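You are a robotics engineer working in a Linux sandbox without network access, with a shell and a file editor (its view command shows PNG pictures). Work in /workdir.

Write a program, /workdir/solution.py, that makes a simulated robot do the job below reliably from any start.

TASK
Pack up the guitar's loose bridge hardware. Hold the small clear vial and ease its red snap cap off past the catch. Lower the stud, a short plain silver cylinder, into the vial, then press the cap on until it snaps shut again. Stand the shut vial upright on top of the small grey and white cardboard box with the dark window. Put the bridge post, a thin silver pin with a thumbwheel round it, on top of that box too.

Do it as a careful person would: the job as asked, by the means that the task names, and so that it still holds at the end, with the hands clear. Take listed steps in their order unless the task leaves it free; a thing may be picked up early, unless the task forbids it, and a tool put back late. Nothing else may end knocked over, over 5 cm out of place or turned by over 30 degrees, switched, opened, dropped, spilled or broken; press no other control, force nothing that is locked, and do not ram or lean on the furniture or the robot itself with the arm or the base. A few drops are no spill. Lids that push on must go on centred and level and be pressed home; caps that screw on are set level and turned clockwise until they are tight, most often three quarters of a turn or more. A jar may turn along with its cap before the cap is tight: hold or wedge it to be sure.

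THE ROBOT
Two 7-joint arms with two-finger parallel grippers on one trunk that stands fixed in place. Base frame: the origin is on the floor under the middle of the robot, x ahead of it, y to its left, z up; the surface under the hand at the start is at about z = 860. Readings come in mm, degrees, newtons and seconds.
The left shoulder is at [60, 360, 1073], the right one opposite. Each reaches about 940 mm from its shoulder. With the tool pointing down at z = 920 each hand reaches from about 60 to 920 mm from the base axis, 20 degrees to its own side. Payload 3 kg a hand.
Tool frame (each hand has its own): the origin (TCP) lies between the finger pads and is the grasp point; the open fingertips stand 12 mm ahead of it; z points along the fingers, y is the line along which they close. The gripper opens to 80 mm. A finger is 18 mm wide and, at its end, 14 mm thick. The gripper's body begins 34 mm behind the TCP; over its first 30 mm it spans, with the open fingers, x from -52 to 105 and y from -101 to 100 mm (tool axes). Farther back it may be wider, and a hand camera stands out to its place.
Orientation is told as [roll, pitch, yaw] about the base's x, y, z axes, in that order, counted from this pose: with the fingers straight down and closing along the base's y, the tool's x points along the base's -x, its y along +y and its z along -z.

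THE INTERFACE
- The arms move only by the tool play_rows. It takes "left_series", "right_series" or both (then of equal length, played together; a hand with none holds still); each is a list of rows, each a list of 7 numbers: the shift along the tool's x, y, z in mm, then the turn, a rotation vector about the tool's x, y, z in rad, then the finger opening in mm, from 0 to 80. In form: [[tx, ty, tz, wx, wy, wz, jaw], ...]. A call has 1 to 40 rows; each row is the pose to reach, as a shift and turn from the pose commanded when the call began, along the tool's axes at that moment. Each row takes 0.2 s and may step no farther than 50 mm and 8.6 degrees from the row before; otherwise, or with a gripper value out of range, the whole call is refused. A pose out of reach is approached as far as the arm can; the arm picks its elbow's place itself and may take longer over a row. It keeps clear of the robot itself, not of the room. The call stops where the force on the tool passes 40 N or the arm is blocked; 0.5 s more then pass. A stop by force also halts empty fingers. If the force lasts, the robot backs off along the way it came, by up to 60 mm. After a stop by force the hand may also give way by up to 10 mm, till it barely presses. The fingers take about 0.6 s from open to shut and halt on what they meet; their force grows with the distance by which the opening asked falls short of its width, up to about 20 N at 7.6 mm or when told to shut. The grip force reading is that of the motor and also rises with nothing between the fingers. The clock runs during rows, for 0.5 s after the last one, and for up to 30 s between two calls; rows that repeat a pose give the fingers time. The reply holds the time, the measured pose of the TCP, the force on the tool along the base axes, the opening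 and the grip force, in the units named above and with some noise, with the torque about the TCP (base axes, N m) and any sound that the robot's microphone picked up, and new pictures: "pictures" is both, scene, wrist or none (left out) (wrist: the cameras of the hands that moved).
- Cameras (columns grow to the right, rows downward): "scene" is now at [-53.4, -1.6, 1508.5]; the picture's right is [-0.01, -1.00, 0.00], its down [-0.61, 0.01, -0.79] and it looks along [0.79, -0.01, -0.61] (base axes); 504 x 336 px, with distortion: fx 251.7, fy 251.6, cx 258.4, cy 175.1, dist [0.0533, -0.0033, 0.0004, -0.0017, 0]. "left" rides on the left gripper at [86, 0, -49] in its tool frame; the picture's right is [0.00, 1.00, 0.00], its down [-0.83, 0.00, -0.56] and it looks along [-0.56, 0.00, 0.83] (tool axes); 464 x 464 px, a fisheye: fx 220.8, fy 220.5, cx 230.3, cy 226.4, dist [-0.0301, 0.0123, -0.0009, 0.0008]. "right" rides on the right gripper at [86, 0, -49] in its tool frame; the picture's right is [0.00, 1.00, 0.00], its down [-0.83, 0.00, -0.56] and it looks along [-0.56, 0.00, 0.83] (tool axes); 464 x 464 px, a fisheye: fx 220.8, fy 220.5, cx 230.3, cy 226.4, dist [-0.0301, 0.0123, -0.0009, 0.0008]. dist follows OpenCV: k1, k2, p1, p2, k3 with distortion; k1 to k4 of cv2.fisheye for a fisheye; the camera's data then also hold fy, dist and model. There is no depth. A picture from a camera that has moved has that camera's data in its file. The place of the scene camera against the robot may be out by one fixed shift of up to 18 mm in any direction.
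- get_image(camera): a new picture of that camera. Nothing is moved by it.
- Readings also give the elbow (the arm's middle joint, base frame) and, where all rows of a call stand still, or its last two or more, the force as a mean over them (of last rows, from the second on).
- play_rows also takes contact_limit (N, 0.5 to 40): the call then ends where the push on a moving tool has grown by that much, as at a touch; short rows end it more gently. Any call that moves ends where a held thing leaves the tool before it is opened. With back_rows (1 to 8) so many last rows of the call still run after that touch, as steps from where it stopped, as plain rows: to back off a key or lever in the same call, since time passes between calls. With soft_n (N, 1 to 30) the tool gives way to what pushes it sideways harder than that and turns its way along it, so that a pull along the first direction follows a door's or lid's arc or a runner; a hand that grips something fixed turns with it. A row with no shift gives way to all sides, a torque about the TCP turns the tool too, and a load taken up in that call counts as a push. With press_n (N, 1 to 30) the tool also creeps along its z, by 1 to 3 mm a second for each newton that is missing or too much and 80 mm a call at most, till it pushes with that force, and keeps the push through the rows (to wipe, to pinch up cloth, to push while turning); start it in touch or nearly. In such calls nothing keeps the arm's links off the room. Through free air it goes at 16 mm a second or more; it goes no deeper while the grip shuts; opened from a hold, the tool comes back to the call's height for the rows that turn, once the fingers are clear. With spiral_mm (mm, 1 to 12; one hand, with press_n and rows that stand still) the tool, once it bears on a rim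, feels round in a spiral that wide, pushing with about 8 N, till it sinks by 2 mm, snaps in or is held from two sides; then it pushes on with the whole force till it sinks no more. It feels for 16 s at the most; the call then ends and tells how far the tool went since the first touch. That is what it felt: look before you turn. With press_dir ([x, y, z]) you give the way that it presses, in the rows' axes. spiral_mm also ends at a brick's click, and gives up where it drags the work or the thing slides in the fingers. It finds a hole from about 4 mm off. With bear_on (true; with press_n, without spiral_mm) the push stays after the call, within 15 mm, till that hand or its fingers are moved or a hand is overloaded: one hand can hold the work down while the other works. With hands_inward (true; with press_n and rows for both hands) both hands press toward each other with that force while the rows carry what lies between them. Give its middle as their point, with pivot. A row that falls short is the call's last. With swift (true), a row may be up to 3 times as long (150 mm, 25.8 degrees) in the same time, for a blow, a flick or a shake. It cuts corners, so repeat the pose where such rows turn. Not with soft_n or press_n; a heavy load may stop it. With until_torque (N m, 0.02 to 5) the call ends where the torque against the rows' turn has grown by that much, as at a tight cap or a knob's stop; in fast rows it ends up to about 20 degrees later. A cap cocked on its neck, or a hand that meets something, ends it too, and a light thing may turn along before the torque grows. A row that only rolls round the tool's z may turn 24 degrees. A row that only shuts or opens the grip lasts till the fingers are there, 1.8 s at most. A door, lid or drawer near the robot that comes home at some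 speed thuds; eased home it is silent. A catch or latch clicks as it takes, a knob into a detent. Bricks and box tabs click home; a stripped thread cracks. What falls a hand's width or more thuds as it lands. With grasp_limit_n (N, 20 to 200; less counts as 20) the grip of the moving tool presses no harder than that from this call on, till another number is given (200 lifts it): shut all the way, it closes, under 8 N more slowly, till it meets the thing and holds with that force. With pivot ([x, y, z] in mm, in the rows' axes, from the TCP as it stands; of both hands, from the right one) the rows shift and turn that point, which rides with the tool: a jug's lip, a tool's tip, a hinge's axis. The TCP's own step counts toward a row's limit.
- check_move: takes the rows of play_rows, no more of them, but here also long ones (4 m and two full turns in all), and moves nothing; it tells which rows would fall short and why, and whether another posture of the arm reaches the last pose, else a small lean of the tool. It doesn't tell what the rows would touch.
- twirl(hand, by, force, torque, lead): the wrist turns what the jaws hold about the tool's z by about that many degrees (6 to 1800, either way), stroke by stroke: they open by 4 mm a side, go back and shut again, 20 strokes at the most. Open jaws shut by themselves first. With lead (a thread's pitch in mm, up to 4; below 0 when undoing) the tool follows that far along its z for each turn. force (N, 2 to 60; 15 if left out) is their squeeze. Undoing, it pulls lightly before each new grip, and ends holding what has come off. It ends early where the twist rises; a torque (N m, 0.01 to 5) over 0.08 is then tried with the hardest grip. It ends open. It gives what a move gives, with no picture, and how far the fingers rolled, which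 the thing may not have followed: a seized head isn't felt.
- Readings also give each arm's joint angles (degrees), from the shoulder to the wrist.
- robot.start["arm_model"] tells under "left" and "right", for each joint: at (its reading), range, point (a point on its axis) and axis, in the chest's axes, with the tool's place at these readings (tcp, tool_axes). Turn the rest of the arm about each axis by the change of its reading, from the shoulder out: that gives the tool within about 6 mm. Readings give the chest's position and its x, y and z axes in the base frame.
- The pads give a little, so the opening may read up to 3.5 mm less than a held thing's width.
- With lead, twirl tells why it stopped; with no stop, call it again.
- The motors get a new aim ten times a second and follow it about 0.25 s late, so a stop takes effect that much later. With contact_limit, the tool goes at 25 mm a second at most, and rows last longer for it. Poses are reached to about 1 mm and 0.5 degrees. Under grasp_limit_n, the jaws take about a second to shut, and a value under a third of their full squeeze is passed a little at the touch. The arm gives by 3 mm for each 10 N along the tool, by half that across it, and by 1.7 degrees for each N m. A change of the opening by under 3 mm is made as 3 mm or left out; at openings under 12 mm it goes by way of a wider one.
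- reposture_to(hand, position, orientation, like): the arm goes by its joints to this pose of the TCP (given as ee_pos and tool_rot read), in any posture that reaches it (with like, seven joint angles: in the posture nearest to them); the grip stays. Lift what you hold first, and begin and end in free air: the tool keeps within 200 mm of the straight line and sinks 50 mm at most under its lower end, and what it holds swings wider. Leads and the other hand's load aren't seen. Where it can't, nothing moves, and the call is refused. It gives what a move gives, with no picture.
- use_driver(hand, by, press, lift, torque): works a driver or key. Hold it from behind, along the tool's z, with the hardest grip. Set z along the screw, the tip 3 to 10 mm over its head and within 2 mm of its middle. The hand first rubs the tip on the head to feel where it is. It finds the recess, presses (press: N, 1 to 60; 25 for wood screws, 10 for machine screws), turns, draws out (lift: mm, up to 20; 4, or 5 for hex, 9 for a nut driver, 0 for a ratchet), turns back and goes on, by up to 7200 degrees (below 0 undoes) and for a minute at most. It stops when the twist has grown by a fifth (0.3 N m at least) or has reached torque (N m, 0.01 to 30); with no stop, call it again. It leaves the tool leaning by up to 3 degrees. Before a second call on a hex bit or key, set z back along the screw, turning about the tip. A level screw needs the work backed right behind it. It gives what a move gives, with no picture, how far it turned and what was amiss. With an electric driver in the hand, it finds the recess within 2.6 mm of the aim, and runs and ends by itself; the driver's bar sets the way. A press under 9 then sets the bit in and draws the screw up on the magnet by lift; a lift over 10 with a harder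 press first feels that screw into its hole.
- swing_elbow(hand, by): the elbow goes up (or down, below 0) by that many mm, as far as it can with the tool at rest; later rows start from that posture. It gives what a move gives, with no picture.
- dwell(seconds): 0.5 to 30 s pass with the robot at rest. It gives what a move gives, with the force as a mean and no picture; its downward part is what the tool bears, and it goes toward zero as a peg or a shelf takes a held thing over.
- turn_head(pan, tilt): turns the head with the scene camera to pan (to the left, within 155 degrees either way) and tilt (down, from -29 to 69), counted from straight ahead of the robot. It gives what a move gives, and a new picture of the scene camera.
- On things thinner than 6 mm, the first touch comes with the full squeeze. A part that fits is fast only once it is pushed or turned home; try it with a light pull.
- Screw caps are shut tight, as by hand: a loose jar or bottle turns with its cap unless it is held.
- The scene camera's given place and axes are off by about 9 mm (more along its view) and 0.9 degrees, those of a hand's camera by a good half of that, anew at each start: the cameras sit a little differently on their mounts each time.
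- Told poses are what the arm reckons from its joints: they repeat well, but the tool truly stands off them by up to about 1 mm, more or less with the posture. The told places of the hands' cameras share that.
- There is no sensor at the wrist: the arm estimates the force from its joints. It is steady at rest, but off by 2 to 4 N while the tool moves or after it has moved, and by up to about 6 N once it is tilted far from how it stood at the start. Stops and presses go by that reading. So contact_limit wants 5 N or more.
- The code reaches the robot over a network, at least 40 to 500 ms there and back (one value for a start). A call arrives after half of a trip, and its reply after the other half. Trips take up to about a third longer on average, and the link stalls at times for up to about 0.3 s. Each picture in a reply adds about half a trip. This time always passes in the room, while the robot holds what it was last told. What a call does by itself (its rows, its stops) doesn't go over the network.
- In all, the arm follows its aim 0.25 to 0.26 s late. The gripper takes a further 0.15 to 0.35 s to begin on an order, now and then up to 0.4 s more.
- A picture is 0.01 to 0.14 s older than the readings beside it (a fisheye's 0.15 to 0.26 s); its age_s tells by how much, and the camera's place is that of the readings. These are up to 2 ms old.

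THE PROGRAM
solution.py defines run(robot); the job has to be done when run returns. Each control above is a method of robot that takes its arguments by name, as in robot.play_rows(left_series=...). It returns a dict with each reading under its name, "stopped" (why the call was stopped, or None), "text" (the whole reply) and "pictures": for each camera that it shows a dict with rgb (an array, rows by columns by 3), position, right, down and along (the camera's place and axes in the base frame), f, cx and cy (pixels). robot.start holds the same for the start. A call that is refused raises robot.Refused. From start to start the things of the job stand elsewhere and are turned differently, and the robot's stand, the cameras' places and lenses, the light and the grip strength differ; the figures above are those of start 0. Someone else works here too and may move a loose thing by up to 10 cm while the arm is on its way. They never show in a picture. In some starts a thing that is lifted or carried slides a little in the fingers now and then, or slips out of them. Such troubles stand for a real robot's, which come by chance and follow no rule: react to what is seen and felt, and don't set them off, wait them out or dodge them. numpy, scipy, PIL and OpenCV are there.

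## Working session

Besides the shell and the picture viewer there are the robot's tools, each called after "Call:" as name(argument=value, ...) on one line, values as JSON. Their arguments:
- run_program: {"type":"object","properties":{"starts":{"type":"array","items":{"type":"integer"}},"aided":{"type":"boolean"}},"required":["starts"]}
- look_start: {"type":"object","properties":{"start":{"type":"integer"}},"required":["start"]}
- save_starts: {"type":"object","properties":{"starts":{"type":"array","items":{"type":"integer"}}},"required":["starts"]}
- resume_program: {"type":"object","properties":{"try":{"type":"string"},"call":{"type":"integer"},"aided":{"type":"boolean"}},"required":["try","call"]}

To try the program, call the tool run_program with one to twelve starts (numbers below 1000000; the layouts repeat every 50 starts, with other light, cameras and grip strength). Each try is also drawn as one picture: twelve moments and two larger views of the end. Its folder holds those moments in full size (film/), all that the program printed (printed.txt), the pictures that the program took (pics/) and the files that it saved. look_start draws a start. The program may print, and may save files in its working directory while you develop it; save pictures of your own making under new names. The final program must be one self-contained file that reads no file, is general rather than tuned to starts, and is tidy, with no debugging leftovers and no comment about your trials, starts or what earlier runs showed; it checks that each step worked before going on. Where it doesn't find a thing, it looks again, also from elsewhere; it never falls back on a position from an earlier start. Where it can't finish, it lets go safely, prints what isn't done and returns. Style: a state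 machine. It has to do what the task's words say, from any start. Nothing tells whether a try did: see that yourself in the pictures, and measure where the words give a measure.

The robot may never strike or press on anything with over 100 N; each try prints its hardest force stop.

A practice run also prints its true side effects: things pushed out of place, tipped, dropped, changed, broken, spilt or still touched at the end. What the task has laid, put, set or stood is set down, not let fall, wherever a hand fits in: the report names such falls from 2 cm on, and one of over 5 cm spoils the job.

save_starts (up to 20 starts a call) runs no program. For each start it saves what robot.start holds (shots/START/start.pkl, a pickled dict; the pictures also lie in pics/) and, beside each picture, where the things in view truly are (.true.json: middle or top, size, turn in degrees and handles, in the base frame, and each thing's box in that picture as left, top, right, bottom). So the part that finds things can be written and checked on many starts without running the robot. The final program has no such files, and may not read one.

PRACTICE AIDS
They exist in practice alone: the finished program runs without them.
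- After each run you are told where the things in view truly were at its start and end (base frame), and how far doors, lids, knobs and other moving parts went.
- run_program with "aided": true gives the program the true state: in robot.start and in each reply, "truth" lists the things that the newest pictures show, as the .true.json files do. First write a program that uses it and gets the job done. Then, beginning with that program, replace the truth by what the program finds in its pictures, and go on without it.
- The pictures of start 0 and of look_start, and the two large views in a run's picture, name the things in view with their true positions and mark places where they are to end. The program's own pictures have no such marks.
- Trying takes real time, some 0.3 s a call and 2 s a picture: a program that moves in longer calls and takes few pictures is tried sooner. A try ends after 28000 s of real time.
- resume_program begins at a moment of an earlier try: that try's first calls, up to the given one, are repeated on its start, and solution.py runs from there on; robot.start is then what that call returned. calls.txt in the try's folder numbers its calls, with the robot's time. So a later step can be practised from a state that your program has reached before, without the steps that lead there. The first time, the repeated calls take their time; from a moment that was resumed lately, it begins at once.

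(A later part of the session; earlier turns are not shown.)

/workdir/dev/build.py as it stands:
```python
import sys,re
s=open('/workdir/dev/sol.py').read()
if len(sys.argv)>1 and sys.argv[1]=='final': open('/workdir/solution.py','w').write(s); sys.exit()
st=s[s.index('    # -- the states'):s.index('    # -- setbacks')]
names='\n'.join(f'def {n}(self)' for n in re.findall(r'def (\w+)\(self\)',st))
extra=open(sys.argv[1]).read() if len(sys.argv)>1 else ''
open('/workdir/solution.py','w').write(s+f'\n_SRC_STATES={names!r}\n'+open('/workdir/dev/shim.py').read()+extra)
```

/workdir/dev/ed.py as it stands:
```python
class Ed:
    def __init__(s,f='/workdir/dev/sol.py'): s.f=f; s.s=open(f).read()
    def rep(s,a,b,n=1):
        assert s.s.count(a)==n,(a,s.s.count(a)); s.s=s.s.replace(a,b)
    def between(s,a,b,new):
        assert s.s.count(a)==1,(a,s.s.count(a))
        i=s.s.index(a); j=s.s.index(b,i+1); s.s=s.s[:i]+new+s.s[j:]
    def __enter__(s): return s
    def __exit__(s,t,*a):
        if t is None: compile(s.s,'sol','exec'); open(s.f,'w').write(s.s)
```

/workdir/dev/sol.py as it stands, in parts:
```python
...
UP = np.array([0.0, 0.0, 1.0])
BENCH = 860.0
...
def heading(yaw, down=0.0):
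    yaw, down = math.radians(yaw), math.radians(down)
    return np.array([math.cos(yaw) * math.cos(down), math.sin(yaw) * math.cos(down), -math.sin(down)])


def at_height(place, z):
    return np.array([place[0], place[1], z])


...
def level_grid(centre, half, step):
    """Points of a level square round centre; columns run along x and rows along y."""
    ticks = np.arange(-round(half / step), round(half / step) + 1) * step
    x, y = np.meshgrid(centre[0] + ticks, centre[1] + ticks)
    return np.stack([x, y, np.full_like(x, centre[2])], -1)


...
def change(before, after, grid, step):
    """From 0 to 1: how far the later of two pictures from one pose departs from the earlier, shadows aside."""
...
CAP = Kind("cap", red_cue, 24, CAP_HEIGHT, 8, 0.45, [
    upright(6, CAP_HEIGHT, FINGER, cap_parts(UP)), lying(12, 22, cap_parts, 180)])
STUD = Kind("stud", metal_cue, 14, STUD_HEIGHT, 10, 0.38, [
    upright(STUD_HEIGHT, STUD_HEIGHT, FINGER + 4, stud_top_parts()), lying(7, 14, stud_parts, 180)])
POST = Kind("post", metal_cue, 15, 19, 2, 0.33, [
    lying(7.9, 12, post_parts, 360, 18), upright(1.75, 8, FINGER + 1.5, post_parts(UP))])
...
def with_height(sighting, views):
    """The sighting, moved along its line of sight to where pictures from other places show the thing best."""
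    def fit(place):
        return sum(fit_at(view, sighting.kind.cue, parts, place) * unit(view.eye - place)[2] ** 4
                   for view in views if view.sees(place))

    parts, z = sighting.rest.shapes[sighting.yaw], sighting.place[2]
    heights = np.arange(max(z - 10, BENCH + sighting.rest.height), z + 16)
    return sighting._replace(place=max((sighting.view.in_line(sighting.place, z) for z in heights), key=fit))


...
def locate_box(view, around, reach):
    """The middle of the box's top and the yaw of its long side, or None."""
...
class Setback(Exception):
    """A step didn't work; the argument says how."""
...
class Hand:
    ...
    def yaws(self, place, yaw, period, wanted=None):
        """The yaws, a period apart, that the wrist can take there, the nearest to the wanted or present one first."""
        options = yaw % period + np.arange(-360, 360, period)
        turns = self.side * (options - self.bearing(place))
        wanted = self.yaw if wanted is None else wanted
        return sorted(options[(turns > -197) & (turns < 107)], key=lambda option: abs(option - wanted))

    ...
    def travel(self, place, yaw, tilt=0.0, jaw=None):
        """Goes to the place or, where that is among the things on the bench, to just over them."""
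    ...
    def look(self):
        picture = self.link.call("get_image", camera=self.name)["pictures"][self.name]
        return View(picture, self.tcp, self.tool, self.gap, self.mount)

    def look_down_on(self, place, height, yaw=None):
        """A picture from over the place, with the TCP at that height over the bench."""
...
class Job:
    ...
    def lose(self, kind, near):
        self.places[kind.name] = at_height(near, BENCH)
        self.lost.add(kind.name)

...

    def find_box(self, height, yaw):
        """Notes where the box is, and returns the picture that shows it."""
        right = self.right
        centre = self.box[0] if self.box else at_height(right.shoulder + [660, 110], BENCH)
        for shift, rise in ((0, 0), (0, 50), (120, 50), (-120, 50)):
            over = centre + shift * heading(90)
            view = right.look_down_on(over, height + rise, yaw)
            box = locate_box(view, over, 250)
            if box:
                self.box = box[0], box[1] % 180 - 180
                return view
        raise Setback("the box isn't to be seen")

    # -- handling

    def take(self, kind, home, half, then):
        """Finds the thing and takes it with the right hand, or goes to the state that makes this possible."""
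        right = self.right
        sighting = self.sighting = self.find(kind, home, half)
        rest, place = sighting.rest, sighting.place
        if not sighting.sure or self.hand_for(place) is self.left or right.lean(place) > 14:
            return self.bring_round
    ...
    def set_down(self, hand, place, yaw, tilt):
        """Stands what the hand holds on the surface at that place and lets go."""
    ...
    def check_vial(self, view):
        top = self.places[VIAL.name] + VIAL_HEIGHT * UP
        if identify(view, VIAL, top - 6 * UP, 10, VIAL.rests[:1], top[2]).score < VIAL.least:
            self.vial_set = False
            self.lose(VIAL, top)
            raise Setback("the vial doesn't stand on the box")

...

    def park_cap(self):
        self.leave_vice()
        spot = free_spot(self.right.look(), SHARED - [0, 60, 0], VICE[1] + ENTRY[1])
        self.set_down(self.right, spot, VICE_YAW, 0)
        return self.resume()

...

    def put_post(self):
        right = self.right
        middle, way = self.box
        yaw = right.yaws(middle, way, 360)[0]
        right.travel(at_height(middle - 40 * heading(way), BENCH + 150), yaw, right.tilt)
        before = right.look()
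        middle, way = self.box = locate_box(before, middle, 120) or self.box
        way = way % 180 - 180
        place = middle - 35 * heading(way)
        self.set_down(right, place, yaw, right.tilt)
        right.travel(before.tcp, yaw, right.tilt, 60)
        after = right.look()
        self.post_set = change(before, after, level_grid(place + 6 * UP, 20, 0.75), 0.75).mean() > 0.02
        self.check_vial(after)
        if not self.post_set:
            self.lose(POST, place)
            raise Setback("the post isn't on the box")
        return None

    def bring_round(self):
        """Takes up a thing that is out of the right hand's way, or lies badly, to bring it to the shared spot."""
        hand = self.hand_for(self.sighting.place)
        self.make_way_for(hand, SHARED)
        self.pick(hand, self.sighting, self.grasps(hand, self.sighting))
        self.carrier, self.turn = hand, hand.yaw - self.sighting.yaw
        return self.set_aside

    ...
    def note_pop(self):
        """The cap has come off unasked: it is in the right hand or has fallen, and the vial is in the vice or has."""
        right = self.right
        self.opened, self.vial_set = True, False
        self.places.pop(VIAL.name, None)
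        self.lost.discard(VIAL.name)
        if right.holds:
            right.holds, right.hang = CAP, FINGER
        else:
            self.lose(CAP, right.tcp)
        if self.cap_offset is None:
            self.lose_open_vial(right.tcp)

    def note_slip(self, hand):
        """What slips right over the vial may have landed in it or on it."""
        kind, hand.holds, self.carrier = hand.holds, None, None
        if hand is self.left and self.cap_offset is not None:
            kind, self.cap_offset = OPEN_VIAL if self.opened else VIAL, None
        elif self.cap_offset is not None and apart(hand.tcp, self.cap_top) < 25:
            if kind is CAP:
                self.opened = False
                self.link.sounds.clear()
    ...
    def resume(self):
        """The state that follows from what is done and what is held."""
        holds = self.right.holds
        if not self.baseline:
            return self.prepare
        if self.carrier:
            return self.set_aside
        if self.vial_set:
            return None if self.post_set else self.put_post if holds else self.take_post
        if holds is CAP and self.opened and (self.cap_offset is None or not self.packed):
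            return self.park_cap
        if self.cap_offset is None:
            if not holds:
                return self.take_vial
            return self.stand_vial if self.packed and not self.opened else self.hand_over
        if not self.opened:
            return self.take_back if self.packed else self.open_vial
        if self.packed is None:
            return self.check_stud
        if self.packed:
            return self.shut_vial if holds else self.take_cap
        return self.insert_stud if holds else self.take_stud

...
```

```bash
cd /workdir/dev; python3 - <<'E'
from ed import Ed
with Ed() as e:
    e.rep('''    heights = np.arange(max(z - 10, BENCH + sighting.rest.height), z + 16)
''','''    heights = np.maximum(np.arange(z - 10, z + 16), BENCH + sighting.rest.height)
''')
    e.between('    def find_box(self','    # -- handling','''    def spot_box(self, view, around, reach):
        """Notes the box if the picture shows it, with that yaw along it which the right wrist can take."""
        box = locate_box(view, around, reach)
        if box:
            self.box = box[0], self.right.yaws(*box, 180, self.box[1] if self.box else -90)[0]
        return bool(box)

    def find_box(self, height, yaw):
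        right = self.right
        centre = self.box[0] if self.box else at_height(right.shoulder + [660, 110], BENCH)
        for shift, rise in ((0, 0), (0, 50), (120, 50), (-120, 50)):
            over = centre + shift * heading(90)
            if self.spot_box(right.look_down_on(over, height + rise, yaw), over, 250):
                return
        raise Setback("the box isn't to be seen")

''')
    e.between('    def put_post(self):','    def bring_round','''    def put_post(self):
        right = self.right
        middle, way = self.box
        right.travel(at_height(middle - 40 * heading(way), BENCH + 150), way, right.tilt)
        before = right.look()
        self.spot_box(before, middle, 120)
        place = self.box[0] - 35 * heading(self.box[1])
        self.set_down(right, place, way, right.tilt)
        right.travel(before.tcp, way, right.tilt, 60)
        after = right.look()
        self.post_set = change(before, after, level_grid(place + 6 * UP, 20, 0.75), 0.75).mean() > 0.05
        self.check_vial(after)
        if not self.post_set:
            self.lose(POST, place)
            raise Setback("the post isn't on the box")
        return None

''')
    e.rep('''    def park_cap(self):
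''','''    def park(self):
        """Puts the cap on the bench to free the right hand; so too the stud if the vial has fallen."""
''')
    e.rep('''        if holds is CAP and self.opened and (self.cap_offset is None or not self.packed):
            return self.park_cap
        if self.cap_offset is None:
            if not holds:
                return self.take_vial
            return self.stand_vial if self.packed and not self.opened else self.hand_over
        if not self.opened:
            return self.take_back if self.packed else self.open_vial
''','''        if self.cap_offset is None:
            if holds is CAP or holds is STUD:
                return self.park
            if not holds:
                return self.take_vial
            return self.stand_vial if self.packed and not self.opened else self.hand_over
        if not self.opened:
            return self.take_back if self.packed else self.open_vial
        if holds is CAP and not self.packed:
            return self.park
''')
E
grep -n "park_cap" sol.py shim.py x_*.py; awk 'length>120' sol.py; python3 build.py
```

```text
x_into.py:2:_pc = Job.park_cap
x_into.py:5:_pc2.__name__ = 'park_cap'; Job.park_cap = _pc2
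```

```bash
cd /workdir/dev; cat sol.py | sed -n 1,420p
```

```text
"""Packs the guitar's bridge hardware: the stud into the vial, the vial and the post onto the box.

The left hand holds the vial as a vice while the right hand works the cap and the stud. A thing that
the right hand can't reach is brought over by the left and passed on by way of the bench. Things are
found in the hand cameras' pictures by their outlines. Lengths are in mm, angles in degrees.
"""
import math
import re
from collections import Counter, namedtuple

import cv2
import numpy as np
from scipy.spatial.transform import Rotation

UP = np.array([0.0, 0.0, 1.0])
BENCH = 860.0
BOX_HEIGHT, VIAL_HEIGHT, CAP_HEIGHT, STUD_HEIGHT = 33.0, 48.0, 12.0, 16.0

MOUNT = np.array([86.0, 0.0, -49.0])            # a hand camera's nominal place in the tool frame
PAD_SIDE, PAD_THICK, PAD_TIP = 9.0, 10.0, 8.4   # the corner of a finger pad that faces this camera
FINGER = 15.0                                   # the TCP's height over a surface that the fingertips just clear
REACH = 785.0                                   # from the shoulder, with the tool pointing down
CLEAR = BENCH + 75                              # a height that clears the things on the bench
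HOVER = CLEAR + 23                              # the height at which an empty hand passes over them

VICE = np.array([530.0, 170.0, BENCH + 145])    # where the left hand holds the vial
VICE_YAW = 90.0                                 # the right hand's yaw there: its camera faces the left hand
ENTRY = np.array([40.0, -125.0, 0.0])           # from the vice to where the right hand can rise beside it
SHARED = np.array([480.0, 90.0, BENCH])         # a part of the bench that both hands reach
TIP_YAW, TIP_FROM, TIP_TO = 180.0, 50.0, -35.0  # the yaw and the two tilts with which a fallen thing is stood up


# ---------------------------------------------------------------- geometry

def unit(vector):
    return vector / np.linalg.norm(vector, axis=-1, keepdims=True)


def heading(yaw, down=0.0):
    yaw, down = math.radians(yaw), math.radians(down)
    return np.array([math.cos(yaw) * math.cos(down), math.sin(yaw) * math.cos(down), -math.sin(down)])


def at_height(place, z):
    return np.array([place[0], place[1], z])


def apart(a, b):
    return math.hypot(a[0] - b[0], a[1] - b[1])


def orientation(yaw, tilt):
    """Tool axes: the camera trails the yaw, and a tilt above 0 swings the fingers to the camera's side."""
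    return Rotation.from_euler("ZY", [yaw, 180 + tilt], degrees=True).as_matrix()


def level_grid(centre, half, step):
    """Points of a level square round centre; columns run along x and rows along y."""
    ticks = np.arange(-round(half / step), round(half / step) + 1) * step
    x, y = np.meshgrid(centre[0] + ticks, centre[1] + ticks)
    return np.stack([x, y, np.full_like(x, centre[2])], -1)


def cylinder(axis, start, end, diameter):
    """Points on the two rims of a cylinder that runs from start to end along axis."""
    across = unit(np.cross(axis, [0.3, 0.5, 0.8]))
    angle = np.linspace(0, 2 * np.pi, 28, endpoint=False)[:, None]
    rim = diameter / 2 * (np.cos(angle) * across + np.sin(angle) * np.cross(axis, across))
    return np.vstack([rim + axis * start, rim + axis * end])


# ---------------------------------------------------------------- pictures

def blur(image, sigma):
    return cv2.GaussianBlur(image, (0, 0), sigma)


class View:
    """A picture of a hand camera, with the tool's pose and the camera's place on the tool."""

    def __init__(self, picture, tcp, tool, gap, mount):
        self.rgb = picture["rgb"].astype(np.float32)
        self.tcp, self.tool, self.gap, self.mount = tcp, tool, gap, mount
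        self.axes = np.column_stack([picture["right"], picture["down"], picture["along"]])
        self.focal = np.array([picture["f"], picture["fy"]])
        self.centre = np.array([picture["cx"], picture["cy"]])
        self.dist = picture["dist"]
        logs = np.log(self.rgb[40:290:3, 70:400:3] + 10)
        self.wood_warmth = max(np.percentile(logs[..., 0] - logs[..., 2], 65), 0.15)

    @property
    def eye(self):
        return self.tcp + self.tool @ self.mount

    def project(self, points):
        local = (points - self.eye) @ self.axes
        radius = np.hypot(local[..., 0], local[..., 1]) + 1e-9
        angle = np.arctan2(radius, local[..., 2])
        bent = angle * np.polyval([*self.dist[::-1], 1], angle * angle)
        return local[..., :2] * (bent / radius)[..., None] * self.focal + self.centre

    def sample(self, points):
        """The picture's colours at a grid of points in the room."""
        return cv2.remap(self.rgb, self.project(points).astype(np.float32), None, cv2.INTER_LINEAR)

    def sees(self, points):
        """Which points lie inside the fisheye's circle and beyond the hand's own fingers."""
        ray = (points - self.eye) @ self.tool
        inside = np.linalg.norm(self.project(points) - self.centre, axis=-1) < 222
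        return inside & (ray[..., 2] > -0.86 * ray[..., 0])

    def in_line(self, point, z):
        """The point at height z that shows at the same place in the picture as the given one."""
        return self.eye + (point - self.eye) * (z - self.eye[2]) / (point[2] - self.eye[2])


def mount_from_fingers(views):
    """The camera's true place on the tool, from where the corners of the two dark pads show."""
    step = 0.2
    y, z = np.meshgrid(np.arange(-12, 34, step), np.arange(-22, 30, step))
    flank_rows, pad_columns, finger_columns, slack = (round(mm / step) for mm in (13, 8, 5, 1.5))
    scores = []
    for side in (-1, 1):
        score = 0
        for view in views:
            local = np.stack([np.full_like(y, PAD_SIDE), side * (view.gap / 2 + y), z], -1)
            light = np.log(view.sample(view.tcp + local @ view.tool.T).mean(-1) + 30)
            along, across = np.tanh(np.gradient(blur(light, 2), step))
            flank = cv2.blur(across, (1, flank_rows), anchor=(0, flank_rows - 1))
            pad_end = cv2.blur(along, (pad_columns, 1), anchor=(pad_columns - 1, 0))
            finger_end = cv2.blur(abs(along), (finger_columns, 1), anchor=(0, 0))
            score = score + np.maximum(flank, 0) * np.maximum(pad_end + 0.5 * finger_end, 0)
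        scores.append(blur(score, 1))
    tip = z[np.argmax(scores[0].max(1) * scores[1].max(1)), 0]
    corners = [np.argmax(score * (abs(z - tip) <= slack * step)) for score in scores]
    ys, zs, half = y.flat[corners], z.flat[corners], views[0].gap / 2
    scale = (half + PAD_THICK) / (half + ys.mean())
    seen = np.array([PAD_SIDE, (ys[1] - ys[0]) / 2, zs.mean()])
    return np.array([PAD_SIDE, 0, PAD_TIP]) + (views[0].mount - seen) * scale


# A cue turns a level cut of a picture into three layers: a tone that marks the thing, and its edges.

def edges(layers, step, full):
    """Strength and direction of edges, as the cosine and the sine of twice their angle."""
    dy, dx = np.gradient(np.atleast_3d(blur(layers, 0.45 / step)), step, axis=(0, 1))
    power = (dx * dx + dy * dy).sum(-1) + 1e-9
    gain = np.tanh(np.sqrt(power) / full) / power
    return (dx * dx - dy * dy).sum(-1) * gain, (2 * dx * dy).sum(-1) * gain


def light_and_hue(rgb):
    logs = np.log(rgb + 10)
    return np.dstack([logs.mean(-1), logs[..., 2] - logs[..., 0]])


def metal_cue(rgb, step):
    """Bare metal is greyer than the wood round it, or darker without the deeper hue of a stain."""
    ground = cv2.medianBlur(rgb.astype(np.uint8), int(20 / step) * 2 + 1).astype(np.float32)
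    change = light_and_hue(blur(rgb, 0.5 / step)) - light_and_hue(ground)
    tone = np.tanh((change[..., 1] + 0.5 * np.maximum(-change[..., 0], 0)) / 0.25)
    return np.dstack([tone, *edges(light_and_hue(rgb), step, 0.1)])


def redness(rgb):
    """From 0 to 1: red, also where a highlight turns it pink."""
    return np.tanh(np.maximum(red_excess(rgb) - 0.1, 0) / 0.3)


def red_excess(rgb):
    return (rgb[..., 0] + rgb[..., 2] - 2 * rgb[..., 1]) / (rgb[..., 0] + 15)


def red_cue(rgb, step):
    return np.dstack([redness(rgb), *edges(red_excess(rgb), step, 0.2)])


def print_cue(rgb, step):
    layers = light_and_hue(rgb)
    return np.dstack([np.tanh(2 * (layers[..., 0] - np.median(layers[..., 0]))), *edges(layers, step, 0.2 / step)])


def clutter(view, rgb, step):
    """From 0 on bare wood, stained or shaded, to 1 on what has another colour or sharp detail."""
    red, green, blue = cv2.split(np.log(blur(rgb, 1 / step) + 10))
    pale = (0.7 - (red - blue) / view.wood_warmth) / 0.25
    tinted = (abs(red + blue - 2 * green) - 0.2) / 0.1
    detail = (abs(red - blur(red, 4 / step)) - 0.06) / 0.08
    return np.clip(np.maximum.reduce([pale, tinted, detail]), 0, 1)


def change(before, after, grid, step):
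    """From 0 to 1: how far the later of two pictures from one pose departs from the earlier, shadows aside."""
    old, new = (np.log(blur(view.sample(grid), 0.7) + 15) for view in (before, after))
    new -= blur(np.clip(new - old, -0.3, 0.3), 14 / step)
    beside = np.ones((3, 3))
    excess = np.maximum(new - cv2.dilate(old, beside), cv2.erode(old, beside) - new).max(-1)
    return np.clip((excess - 0.04) / 0.12, 0, 1)


def part_stencil(parts, eye, step, half):
    """The cue expected of a thing made of convex parts, seen from eye, on the level of its origin."""
    size = 2 * round(half / step) + 1
    body, whole = np.zeros((2, size, size), np.float32)
    for points, weight in parts:
        flat = eye[:2] + (points - eye)[:, :2] * (eye[2] / (eye[2] - points[:, 2]))[:, None]
        hull = cv2.convexHull(np.round((flat / step + size // 2) * 3 + 1).astype(np.int32))
        fine = cv2.fillConvexPoly(np.zeros((size * 3, size * 3), np.float32), hull, 1.0)
        mask = cv2.resize(fine, (size, size), interpolation=cv2.INTER_AREA)
        body, whole = np.maximum(body, mask * weight), np.maximum(whole, mask)
    ring = np.maximum(np.minimum(4 * blur(whole, 3 / step), 1) - 2 * blur(whole, 0.5 / step), 0)
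    cos, sin = edges(body, step, 2.0)
    length = np.hypot(cos, sin).sum()
    return np.dstack([body / body.sum() - ring / ring.sum(), cos / length, sin / length]) / 2


def box_stencil(yaw, step, half):
    """The cue expected of the box's top: a white half and a grey half, with the window across them."""
    def inside(distance):
        return np.clip(distance / step + 0.5, 0, 1)

    grid = level_grid(np.zeros(3), half, step)
    along, across = grid @ heading(yaw), grid @ heading(yaw + 90)
    top = inside(63 - abs(along)) * inside(30 - abs(across))
    window = inside(35.5 - abs(along - 1)) * inside(16.5 - abs(across - 1.8))
    white = top * inside(across - 1) * (1 - window)
    dark = top - white
    cos, sin = edges(white - 0.7 * (dark + window), step, 1 / step)
    length = np.hypot(cos, sin).sum()
    return np.dstack([0.15 * (white / white.sum() - dark / dark.sum()), cos / length, sin / length])


def best_fit(view, around, reach, step, cue, stencils):
    """The score, the place and the index of the stencil that fits best within reach of a point."""
    border = len(stencils[0]) // 2
    grid = level_grid(around, reach + border * step, step)
    layers = cue(view.sample(grid), step).astype(np.float32)
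    scores = np.array([cv2.matchTemplate(layers, s.astype(np.float32), cv2.TM_CCORR) for s in stencils])
    index, row, column = np.unravel_index(np.argmax(scores), scores.shape)
    return scores[index, row, column], grid[row + border, column + border], index


def fit_at(view, cue, parts, place):
    """How well a thing made of those parts fits the picture at just that place."""
    return best_fit(view, place, 0, 0.5, cue, [part_stencil(parts, view.eye - place, 0.5, 28)])[0]


# ---------------------------------------------------------------- the things

# A way in which a thing can rest: the heights over the support of its origin, of its top and of the TCP
# that grips it, and its parts for each yaw.
Rest = namedtuple("Rest", "name height top grip shapes")
# thinnest is the least gap at which the fingers hold it, least the score from which a close look counts as it.
Kind = namedtuple("Kind", "name cue width length thinnest least rests")
# sure tells that the thing was made out on the bare bench, rather than on or among others.
Sighting = namedtuple("Sighting", "kind rest place yaw score view sure")
Grasp = namedtuple("Grasp", "yaw tilt shift opening")


def post_parts(axis):
    return [(cylinder(axis, -1.75, 1.75, 15.3), 0.45), (cylinder(axis, 1.75, 5.3, 7.0), 1.0),
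            (cylinder(axis, 5.3, 17.5, 3.7), 1.0)]


def cap_parts(axis):
    return [(cylinder(axis, -6, 6, 24.4), 1.0)]


def stud_parts(axis):
    return [(cylinder(axis, -8, 8, 13.6), 1.0)]


def stud_top_parts():
    return [(cylinder(UP, -0.5, 0, 13.6), 1.0), (cylinder(UP, -STUD_HEIGHT, 0, 13.6), 0.25)]


def tube_parts(axis):
    return [(cylinder(axis, -18, 18, 23), 1.0)]


def lying(height, top, parts, period, droop=0.0):
    return Rest("lying", height, top, FINGER, {yaw: parts(heading(yaw, droop)) for yaw in range(0, period, 10)})


def upright(height, top, grip, parts):
    return Rest("upright", height, top, grip, {0: parts})


VIAL = Kind("vial", red_cue, 24, VIAL_HEIGHT, 19, 0.45, [
    upright(VIAL_HEIGHT - 6, VIAL_HEIGHT, VIAL_HEIGHT - CAP_HEIGHT + FINGER, cap_parts(UP)),
    lying(12, 22, cap_parts, 180)])
OPEN_VIAL = Kind("open vial", metal_cue, 23, 36, 19, 0.4, [
    upright(18, 36, 40, tube_parts(UP)), lying(11.5, 21, tube_parts, 180)])
CAP = Kind("cap", red_cue, 24, CAP_HEIGHT, 8, 0.45, [
    upright(6, CAP_HEIGHT, FINGER, cap_parts(UP)), lying(12, 22, cap_parts, 180)])
STUD = Kind("stud", metal_cue, 14, STUD_HEIGHT, 10, 0.38, [
    upright(STUD_HEIGHT, STUD_HEIGHT, FINGER + 4, stud_top_parts()), lying(7, 14, stud_parts, 180)])
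POST = Kind("post", metal_cue, 15, 19, 2, 0.33, [
    lying(7.9, 12, post_parts, 360, 18), upright(1.75, 8, FINGER + 1.5, post_parts(UP))])
UPTURNED = CAP.rests[0]._replace(name="upturned")


def identify(view, kind, near, reach=10.0, rests=None, top=None):
    """How and where the thing rests if it is what shows near that point: on the bench, or with its top that high."""
    sightings = []
    for rest in rests or kind.rests:
        around = view.in_line(near, (BENCH if top is None else top - rest.top) + rest.height)
        yaws, step = list(rest.shapes), 0.5
        half = 1.3 * max(np.linalg.norm(points, axis=1).max() for points, _ in rest.shapes[yaws[0]]) + 6
        stencils = [part_stencil(rest.shapes[yaw], view.eye - around, step, half) for yaw in yaws]
        score, place, index = best_fit(view, around, reach, step, kind.cue, stencils)
        sightings.append(Sighting(kind, rest, place, yaws[index], score, view, top is None))
    best = max(sightings, key=lambda sighting: sighting.score)
    if kind is VIAL and best.rest.name == "lying":
        return best._replace(yaw=vial_yaw(view, best.place))
    if kind is CAP and best.rest.name == "upright" and is_hollow(view, best.place + 6 * UP):
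        return best._replace(rest=UPTURNED)
    return best


def with_height(sighting, views):
    """The sighting, moved along its line of sight to where pictures from other places show the thing best."""
    def fit(place):
        return sum(fit_at(view, sighting.kind.cue, parts, place) * unit(view.eye - place)[2] ** 4
                   for view in views if view.sees(place))

    parts, z = sighting.rest.shapes[sighting.yaw], sighting.place[2]
    heights = np.maximum(np.arange(z - 10, z + 16), BENCH + sighting.rest.height)
    return sighting._replace(place=max((sighting.view.in_line(sighting.place, z) for z in heights), key=fit))


def vial_yaw(view, cap):
    """The way from the bottom of a lying vial to its cap."""
    step, yaws = 1.0, np.arange(0, 360, 3)
    grid = level_grid(cap, 60, step)
    warmth = -light_and_hue(view.sample(grid))[..., 1]

    def body_warmth(yaw):
        along, across = (grid - cap) @ heading(yaw), (grid - cap) @ heading(yaw + 90)
        return warmth[(along < -14) & (along > -42) & (abs(across) < 11)].mean()

    return min(yaws, key=body_warmth)


def is_hollow(view, top):
    """Whether a cap, seen from above, shows a bright rim with a dark groove inside it."""
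    radii = np.arange(8, 12.1, 0.25)
    spokes = np.array([top + np.outer(radii, heading(yaw)) for yaw in range(0, 360, 10)])
    red = view.sample(spokes)[..., 0] + 10
    return np.median(red[:, radii >= 10.5].max(1) / red[:, radii <= 10.5].min(1)) > 1.25


def likely_spots(view, kind, centre, half):
    """Places where the thing's cue stands out as a small patch on plain wood, the clearest first."""
    step, outer = 1.25, kind.width / 2 + 20
    grid = level_grid(at_height(centre, BENCH + kind.rests[0].height), half + outer, step)
    far = np.linalg.norm(level_grid(np.zeros(3), outer, step), axis=-1)
    ring = ((far > kind.width / 2 + 8) & (far < outer)).astype(np.float32)
    rgb = view.sample(grid)
    tone = np.maximum(kind.cue(rgb, step)[..., 0], 0)
    score = blur(tone, kind.width / 4 / step) - cv2.filter2D(tone + clutter(view, rgb, step), -1, ring / ring.sum())
    usable = view.sees(grid) & (abs(grid - centre)[..., :2].max(-1) <= half)
    score = (score * np.sqrt(unit(view.eye - grid)[..., 2])).astype(np.float32)
    peaks = (score == cv2.dilate(score, np.ones((17, 17)))) & (score > 0.15) & usable
    return [(score[row, column], grid[row, column])
            for row, column in sorted(np.argwhere(peaks), key=lambda peak: -score[tuple(peak)])]


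def shade(sighting):
    """How much darker than the ground round it the thing's darkest parts are; a stain has none to speak of."""
    grid = level_grid(sighting.place, sighting.kind.width / 2 + 15, 0.5)
    beyond = np.linalg.norm(grid - sighting.place, axis=-1) - sighting.kind.width / 2
    light = np.log(sighting.view.sample(grid).mean(-1) + 10)
    return np.median(light[beyond > 8]) - np.percentile(light[beyond < 2], 5)


def likely_sightings(view, kind, centre, half, decoys):
    """Sightings with their ranks, which tell how well they fit and how clearly they stand out; the best first."""
    ranked = []
    for clearness, spot in likely_spots(view, kind, centre, half)[:6]:
        sighting = identify(view, kind, spot)
        doubt = max(0.33 - shade(sighting), 0) + 0.15 * sum(apart(decoy, spot) < 15 for decoy in decoys)
        ranked.append((clearness + sighting.score - doubt, sighting))
    return sorted(ranked, key=lambda pair: -pair[0])


def changed_places(befores, afters, kind):
    """Points in the room where something new shows in pairs of pictures from several poses, with their scores."""
    step, layers = 2.0, []
    grids = [level_grid([620, 0, z], 460, step)[:, 90:-60] for z in np.arange(BENCH + 8, CLEAR + 10, 5)]
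    for grid in grids:
        total, weights = 0, 0.3
        for before, after in zip(befores, afters):
            weight = after.sees(grid) * unit(after.eye - grids[0])[..., 2] ** 3
            rgb = after.sample(grid)
            red = redness(rgb)
            marked = red if kind.cue is red_cue else clutter(after, rgb, step) * (1 - red)
            total, weights = total + weight * marked * change(before, after, grid, step), weights + weight
        layers.append(blur(total / weights, kind.width / 4 / step) * (1 - (grid[0, 0, 2] - BENCH) / 300))
    score, level = np.max(layers, 0), np.argmax(layers, 0)
    peaks = np.argwhere((score == cv2.dilate(score, np.ones((19, 19)))) & (score > 0.15))
    return [(score[row, column], grids[level[row, column]][row, column]) for row, column in peaks]


def changed_way(befores, afters, place, start, end):
    """The yaw along which most has changed between those two distances from the place."""
    grid = level_grid(place, end + 15, 1.0)
    changed = sum(change(before, after, grid, 1.0) * unit(after.eye - place)[2] ** 4
                  for before, after in zip(befores, afters) if after.sees(place))

    def share(yaw):
        along, across = (grid - place) @ heading(yaw), (grid - place) @ heading(yaw + 90)
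        return np.mean(changed * ((along > start) & (along < end) & (abs(across) < end / 4)))

    return max(range(0, 360, 5), key=share)


def middle_of(sighting):
    """The point over which the thing is gripped."""
    lying_vial = sighting.kind is VIAL and sighting.rest.name == "lying"
```

```bash
cd /workdir/dev; cat sol.py | sed -n 421,860p
```

```text
    return sighting.place - 19 * lying_vial * heading(sighting.yaw)


def crowding(sighting, grasps):
    """For each grasp, how much other than bare bench lies under the fingers and, counting less, under the hand."""
    step, centre = 1.5, middle_of(sighting) - sighting.rest.height * UP
    grid = level_grid(centre, 120, step)
    taken = clutter(sighting.view, sighting.view.sample(grid), step) * sighting.view.sees(grid)
    costs = []
    for grasp in grasps:
        along = (grid - centre) @ heading(grasp.yaw) - grasp.shift
        across = abs((grid - centre) @ heading(grasp.yaw + 90))
        fingers = (abs(along) < 12) & (abs(across - grasp.opening / 2 - 8) < 10)
        costs.append(taken[fingers].mean() + 0.2 * taken[(along < 50) & (along > -105) & (across < 100)].mean())
    return np.array(costs)


def is_alone(sighting):
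    """Whether there is bare bench all round the thing."""
    step, centre = 1.5, at_height(middle_of(sighting), BENCH)
    grid = level_grid(centre, 60, step)
    beyond = np.linalg.norm(grid - centre, axis=-1) - max(sighting.kind.width, sighting.kind.length) / 2
    return clutter(sighting.view, sighting.view.sample(grid), step)[(beyond > 8) & (beyond < 22)].mean() < 0.15


def alike(grasp, other):
    """From 0 to 1: how nearly two grasps put the fingers in the same places."""
    turn = math.sin(math.radians(grasp.yaw - other.yaw))
    shift = grasp.shift * heading(grasp.yaw) - other.shift * heading(other.yaw)
    return 0.5 * math.exp(-(turn / 0.35) ** 2 - (np.linalg.norm(shift) / 5) ** 2)


def stud_shows(empty, view, cap_top):
    """Whether something fills the stud's place in the vial, against a picture of the empty vial from the same pose."""
    centre = cap_top - (VIAL_HEIGHT - STUD_HEIGHT / 2 - 2) * UP
    grid = level_grid(centre, 20, 0.5)
    return change(empty, view, grid, 0.5)[np.linalg.norm(grid - centre, axis=-1) < 9].mean() > 0.12


def locate_box(view, around, reach):
    """The middle of the box's top and the yaw of its long side, or None."""
    place, yaws = at_height(around, BENCH + BOX_HEIGHT), np.arange(0, 360, 6.0)
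    for step in (2.5, 1.0):
        stencils = [box_stencil(yaw, step, 75) for yaw in yaws]
        score, place, index = best_fit(view, place, reach, step, print_cue, stencils)
        yaw, yaws, reach = yaws[index], yaws[index] + np.arange(-5, 6), 6
    return (place, yaw) if score > 0.5 else None


def free_spot(view, wanted, limit_y):
    """The place short of limit_y with bare bench all round it that lies nearest to the wanted one."""
    step = 2.0
    grid = level_grid(wanted, 170, step)
    bare = (clutter(view, view.sample(grid), step) < 0.5) & view.sees(grid)
    room = cv2.distanceTransform(np.pad(bare, 1).astype(np.uint8), cv2.DIST_L2, 5)[1:-1, 1:-1] * step
    merit = np.minimum(room, 60) - 0.25 * np.linalg.norm(grid - wanted, axis=-1) - 1000 * (grid[..., 1] > limit_y)
    return grid[np.unravel_index(np.argmax(merit), merit.shape)]


def cap_top_under(view, axis_place):
    """The height of the top of a cap that stands on the upright line through that place, or None."""
    score, top = max((fit_at(view, red_cue, cap_parts(UP), at_height(axis_place, z - 6)), z)
                     for z in np.arange(axis_place[2] - 12, axis_place[2] + 12, 0.5))
    return top if score > 0.35 else None


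# ---------------------------------------------------------------- the robot

class Setback(Exception):
    """A step didn't work; the argument says how."""


class Link:
    """The robot's controls, with the newest readings and the sounds heard since the list was last cleared."""

    def __init__(self, robot):
        self.robot, self.readings, self.sounds = robot, dict(robot.start), []

    def call(self, control, **arguments):
        try:
            reply = getattr(self.robot, control)(**arguments)
        except self.robot.Refused as refusal:
            raise Setback(f"{control} was refused: {refusal}") from None
        self.readings.update(reply)
        self.sounds += re.findall(r"heard: (.*)", reply["text"])
        return reply

    def has_heard(self, sound):
        return any(sound in line for line in self.sounds)


class Hand:
    """One arm. Its pose is a place, a yaw that is counted through whole turns, and a tilt."""

    def __init__(self, link, name):
        self.link, self.name = link, name
        self.side = 1 if name == "left" else -1
        self.shoulder = np.array([60.0, 360.0 * self.side])
        self.mount, self.jaw = MOUNT, self.gap
        self.holds, self.hang = None, 0.0   # the kind of thing in the fingers, and how far it reaches below the TCP
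        self.yaw = self.tilt = 0.0
        self.read_angles()

    @property
    def tcp(self):
        return np.array(self.link.readings[self.name + "_ee_pos"], float)

    @property
    def tool(self):
        turn = Rotation.from_euler("xyz", self.link.readings[self.name + "_tool_rot"], degrees=True)
        return turn.as_matrix() @ orientation(0, 0)

    @property
    def gap(self):
        return self.link.readings[self.name + "_finger_gap"]

    @property
    def push(self):
        """The upward force on the tool."""
        return self.link.readings[self.name + "_wrist_force"][2]

    @property
    def slipped(self):
        return self.holds is not None and self.gap < self.holds.thinnest - 1

    def read_angles(self):
        tool = self.tool
        self.yaw += (math.degrees(math.atan2(-tool[0, 1], tool[1, 1])) - self.yaw + 180) % 360 - 180
        self.tilt = math.degrees(math.atan2(-tool[:, 2] @ heading(self.yaw), -tool[2, 2]))

    def bearing(self, place):
        return math.degrees(math.atan2(place[1] - self.shoulder[1], place[0] - self.shoulder[0]))

    def reaches(self, place, margin=0.0):
        return apart(place, self.shoulder) < REACH - margin

    def lean(self, place):
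        """The outward tilt that it takes to reach the place."""
        return float(np.clip((apart(place, self.shoulder) - REACH) / 4, 0, 40))

    def yaws(self, place, yaw, period, wanted=None):
        """The yaws, a period apart, that the wrist can take there, the nearest to the wanted or present one first."""
        options = yaw % period + np.arange(-360, 360, period)
        turns = self.side * (options - self.bearing(place))
        wanted = self.yaw if wanted is None else wanted
        return sorted(options[(turns > -197) & (turns < 107)], key=lambda option: abs(option - wanted))

    def play(self, rows, **options):
        """Plays the rows and tells whether they ended at a touch; any other stop is a setback."""
        series = [[float(value) for value in (*row, self.jaw)] for row in rows]
        stopped = self.link.call("play_rows", **{self.name + "_series": series}, **options)["stopped"]
        if self.slipped or "left the tool" in (stopped or ""):
            self.link.call("dwell", seconds=1.5)
            if self.slipped:
                raise Setback(f"the {self.holds.name} slipped out of the {self.name} hand")
        elif stopped and "contact_limit" not in options:
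            raise Setback(f"the {self.name} hand was stopped: {stopped}")
        return bool(stopped)

    def move(self, place=None, yaw=None, tilt=None, jaw=None, step=None):
        """Goes straight to the pose; what is left out stays as it is."""
        goal = np.array([*(self.tcp if place is None else place),
                         self.yaw if yaw is None else yaw, self.tilt if tilt is None else tilt])
        self.jaw = self.jaw if jaw is None else jaw
        step = step or (14 if self.holds else 40)
        while True:
            start, tool = np.array([*self.tcp, self.yaw, self.tilt]), self.tool
            way = goal - start
            count = math.ceil(max(np.linalg.norm(way[:3]) / step, np.linalg.norm(way[3:]) / 7, 1))
            poses = [start + way * min(k / count, 1) for k in range(1, min(count + 1, 40) + 1)]
            rows = [[*(pose[:3] - start[:3]) @ tool,
                     *Rotation.from_matrix(tool.T @ orientation(*pose[3:])).as_rotvec()] for pose in poses]
            try:
                stopped = self.play(rows)
                self.yaw, self.tilt = poses[-1][3:]
            finally:
                self.read_angles()
            if stopped:
                continue
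            if np.linalg.norm(self.tcp - poses[-1][:3]) > 8 or abs([self.yaw, self.tilt] - poses[-1][3:]).max() > 4:
                raise Setback(f"the {self.name} hand fell short of {goal.round()}")
            if count <= 40:
                return

    def settle(self, place):
        """Moves to the place, and makes up in damped steps for what the arm misses it by."""
        for _ in range(4):
            miss = place - self.tcp
            if np.linalg.norm(miss) > 0.6:
                self.move(self.tcp + miss * (1 if np.linalg.norm(miss) > 2 else 0.6), step=15)

    def lift(self, by, step=15.0, **options):
        """Moves straight up, or down; tells whether it ended at a touch."""
        count = min(math.ceil(abs(by) / step) or 1, 40)
        return self.play([[*(UP * by * k / count) @ self.tool, 0, 0, 0] for k in range(1, count + 1)], **options)

    def sink_to(self, z, step=5.0, limit=7.0):
        """Feels its way down to that height; tells the height of a touch, if there was one, and backs off from it."""
        if self.tcp[2] < z + 1 or not self.lift(z - self.tcp[2], step, contact_limit=limit):
            return None
        height = self.tcp[2]
        self.lift(1.8, 2)
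        return height

    def lower_onto(self, z, early, late):
        """Sinks to a touch that is expected at height z, slowly over the last stretch."""
        return self.sink_to(z + early) or self.sink_to(z - late, 1, 5)

    def set_jaw(self, jaw):
        self.jaw = jaw
        self.play([[0] * 6] * 3)

    def grip(self, kind, hang):
        """Shuts the fingers and tells whether the gap is that of the thing; if not, they open again."""
        opening = self.jaw
        self.set_jaw(0)
        if kind.thinnest < self.gap < min(math.hypot(kind.width, kind.length) + 2, opening - 3):
            self.holds, self.hang = kind, hang
        else:
            self.set_jaw(opening)
        return self.holds is kind

    def release(self, by=12.0):
        self.holds = None
        self.set_jaw(self.gap + by)

    def swing(self, place, yaw, tilt):
        """Carries a load to the place on a bow round the shoulder, which keeps it off the near side of the bench."""
        if apart(self.tcp, place) > 250:
            near, far = sorted(apart(point, self.shoulder) for point in (self.tcp, place))
            out = min(far, (near + far) / 2 + 50) * heading(self.bearing((self.tcp + place) / 2))
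            self.move(at_height(self.shoulder, place[2]) + out, (self.yaw + yaw) / 2)
        self.move(place, yaw, tilt)

    def travel(self, place, yaw, tilt=0.0, jaw=None):
        """Goes to the place or, where that is among the things on the bench, to just over them."""
        clear = CLEAR + self.hang if self.holds else HOVER
        goal = at_height(place, max(place[2], clear))
        far = self.holds and apart(place, self.tcp) > 100
        if self.tcp[2] < clear - 3 or far:
            self.move(at_height(self.tcp, clear))
        if far:
            self.swing(at_height(place, clear), yaw, tilt)
        if not far or goal[2] > clear:
            self.move(goal, yaw, tilt, jaw)

    def look(self):
        picture = self.link.call("get_image", camera=self.name)["pictures"][self.name]
        return View(picture, self.tcp, self.tool, self.gap, self.mount)

    def look_down_on(self, place, height, yaw=None):
        """A picture from over the place, with the TCP at that height over the bench."""
        def stand(option):
            return at_height(place, BENCH + height) + 70 * heading(option)

        def fits(option):
            there = stand(option)
            return (option in self.yaws(there, option, 15) and self.reaches(there, 0.2 * height)
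                    and apart(there, self.shoulder) > 270)

        wanted = self.yaw if yaw is None else yaw
        best = next(filter(fits, self.yaws(place, wanted, 15, wanted)), None)
        if best is not None:
            self.travel(stand(best), best)
        else:
            bearing = self.bearing(place)
            farthest = at_height(self.shoulder, BENCH + height) + REACH * heading(bearing)
            self.travel(farthest, bearing - 180 * self.side, 25)
        return self.look()

    def sweep(self):
        """Pictures from the same poses each time, on two bows that cover the ways along which loads are carried."""
        views = []
        for out, bearings in ((690, range(0, 56, 11)), (530, range(55, 24, -15))):
            for bearing in bearings:
                self.travel(at_height(self.shoulder, BENCH + 150) + out * heading(bearing), bearing + 180, 0, 80)
                views.append(self.look())
        return views

    def calibrate(self, centre):
        """Finds the camera's place on the tool, with different ground behind the fingers each time."""
        views = []
        for shift, yaw in ((0, 0), (40, 25), (0, 50)):
            self.move(centre + shift * heading(0), -self.side * yaw, 0, 80)
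            views.append(self.look())
        mount = mount_from_fingers(views)
        if np.linalg.norm(mount - MOUNT) > 18:
            raise Setback(f"the {self.name} camera doesn't show the fingers where they should be")
        self.mount = mount


# ---------------------------------------------------------------- the job

class Job:
    """The state machine: each state does one step, checks it and returns the next state."""

    SETBACKS = 10               # in a row, with nothing gripped in between
    VISITS = 40                 # of any one state
    AIMS = (0.0, 2.5, -2.5)     # tried in turn over the vial, along the line on which no finger centres it

    def __init__(self, robot):
        self.link = Link(robot)
        self.left, self.right = Hand(self.link, "left"), Hand(self.link, "right")
        self.opened = self.vial_set = self.post_set = False
        self.packed = False     # whether the stud is in the vial; None while that is in doubt
        self.places = {}        # where each thing was last seen, put down or lost
        self.lost = set()       # the things that have fallen and not been gripped since
        self.failed = []        # the grasps that have failed since the last good one
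        self.decoys = []        # the places where a thing has seemed to be since then, but wasn't
        self.setbacks = 0       # how many there have been since then
        self.misses = Counter()  # how often the stud and the cap have missed the vial
        self.baseline = None    # a sweep from before anything was moved
        self.box = None         # the middle of its top and its yaw
        self.cap_offset = None  # while the vial is in the vice: the top of its cap, from the left hand's TCP
        self.empty_vial = None  # the left camera's picture from just before the stud went in
        self.sighting = None    # of the thing that is being taken
        self.carrier = None     # the hand that is bringing it to the shared spot
        self.turn = 0.0         # that hand's yaw less the thing's

    def run(self):
        state, visits = self.prepare, Counter()
        while state:
            visits[state.__name__] += 1
            if self.setbacks > self.SETBACKS or (visits[state.__name__] > self.VISITS and state != self.recover):
                return self.give_up()
            try:
                state = state()
            except Setback as setback:
                print(f"{state.__name__}: {setback}")
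                self.setbacks += 1
                state = self.recover
        print("The job is done.")

    # -- finding

    def make_way_for(self, hand, place):
        """Takes the other hand aside, unless it is the vice and far enough from the place."""
        other = self.left if hand is self.right else self.right
        aside = np.array([440, 600 * other.side, BENCH + 220])
        if other is self.left and self.cap_offset is not None:
            if apart(other.tcp, place) < 330 and apart(other.tcp, VICE) < 200:
                other.move(VICE + [0, 330, 0])
        elif apart(other.tcp, aside) > 20:
            other.travel(aside, 0.0)

    def hand_for(self, place):
        """The right hand, unless the place is far to the left and the left hand is free."""
        far = place[1] > SHARED[1] and not self.right.reaches(place, 40)
        hand = self.left if far and self.cap_offset is None else self.right
        self.make_way_for(hand, place)
        return hand

    def lose(self, kind, near):
        self.places[kind.name] = at_height(near, BENCH)
        self.lost.add(kind.name)

    def find(self, kind, home, half):
        """Looks where the thing last was, at what has changed, and then from several sides round its home."""
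        known = self.places.get(kind.name)
        sighting = known is not None and kind.name not in self.lost and self.close_look(kind, known)
        if known is not None:
            sighting = sighting or self.search_changes(kind, known) or self.survey(kind, known, half)
        for centre in [home, home + [-50, -130, 0], home + [-50, 130, 0], home + [90, 90, 0], SHARED + [60, 220, 0]]:
            sighting = sighting or self.survey(kind, centre, half)
        if not sighting:
            self.decoys = []
            raise Setback(f"the {kind.name} isn't to be seen")
        self.places[kind.name] = sighting.place
        return sighting

    def survey(self, kind, centre, half):
        """One picture of the bench round centre, and a close look at the likeliest things in it."""
        view = self.hand_for(centre).look_down_on(centre, 120 + 0.45 * half)
        for rank, guess in likely_sightings(view, kind, centre, half, self.decoys)[:2]:
            sighting = rank > 0.65 - 0.02 * self.setbacks and self.close_look(kind, guess.place)
            if sighting:
                return sighting
        return None

    def close_look(self, kind, place):
        """Confirms a guess from straight above, following the thing if it has moved."""
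        for _ in range(3):
            hand = self.hand_for(place)
            if not hand.reaches(place, -130):
                return None
            view = hand.look_down_on(place, 98 + 15 * (kind is VIAL))
            found = [(rank - apart(sighting.place, place) / 250, sighting)
                     for rank, sighting in likely_sightings(view, kind, place, 120, self.decoys)
                     if min(sighting.score, rank - 0.55) > kind.least - 0.02 * self.setbacks]
            if not found:
                return None
            sighting = max(found, key=lambda pair: pair[0])[1]
            if apart(sighting.place, place) < 30:
                return sighting
            place = sighting.place
        return None

    def search_changes(self, kind, fell_at):
        """Finds a fallen thing, also on or among others, as what is new since the first sweep."""
        self.make_way_for(self.right, VICE)
        pairs = self.baseline, self.right.sweep()
        others = [place for name, place in self.places.items() if name != kind.name and name not in self.lost]
        changes = [(score - apart(place, fell_at) / 1500, place) for score, place in changed_places(*pairs, kind)
                   if all(apart(place, other) > 20 + (place[2] - BENCH) / 3 + other[2] - BENCH for other in others)]
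        merit, place = max(changes, key=lambda pair: pair[0], default=(-1, None))
        if merit < 0.25 - 0.04 * self.setbacks:
            return None
        view = self.hand_for(place).look_down_on(place, place[2] - BENCH + 85)
        sighting = identify(view, kind, place, 6)
        on_bench = abs(place[2] - BENCH - sighting.rest.top) < 12
        if on_bench and sighting.score > kind.least and is_alone(sighting):
            return sighting
        rises = range(-4, 17, 4) if kind.cue is red_cue else [0]
        sighting = max((identify(view, kind, place, 4, top=place[2] + rise) for rise in rises), key=lambda s: s.score)
        if kind is VIAL:
            return sighting._replace(yaw=changed_way(*pairs, sighting.place, 12, 42) + 180)
        if sighting.score < 0.7 * kind.least:
            return sighting._replace(place=at_height(place, sighting.place[2]))
        return with_height(sighting, pairs[1])

    def spot_box(self, view, around, reach):
        """Notes the box if the picture shows it, with that yaw along it which the right wrist can take."""
        box = locate_box(view, around, reach)
        if box:
            self.box = box[0], self.right.yaws(*box, 180, self.box[1] if self.box else -90)[0]
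        return bool(box)

    def find_box(self, height, yaw):
        right = self.right
        centre = self.box[0] if self.box else at_height(right.shoulder + [660, 110], BENCH)
        for shift, rise in ((0, 0), (0, 50), (120, 50), (-120, 50)):
            over = centre + shift * heading(90)
            if self.spot_box(right.look_down_on(over, height + rise, yaw), over, 250):
                return
        raise Setback("the box isn't to be seen")

    # -- handling

    def take(self, kind, home, half, then):
        """Finds the thing and takes it with the right hand, or goes to the state that makes this possible."""
```

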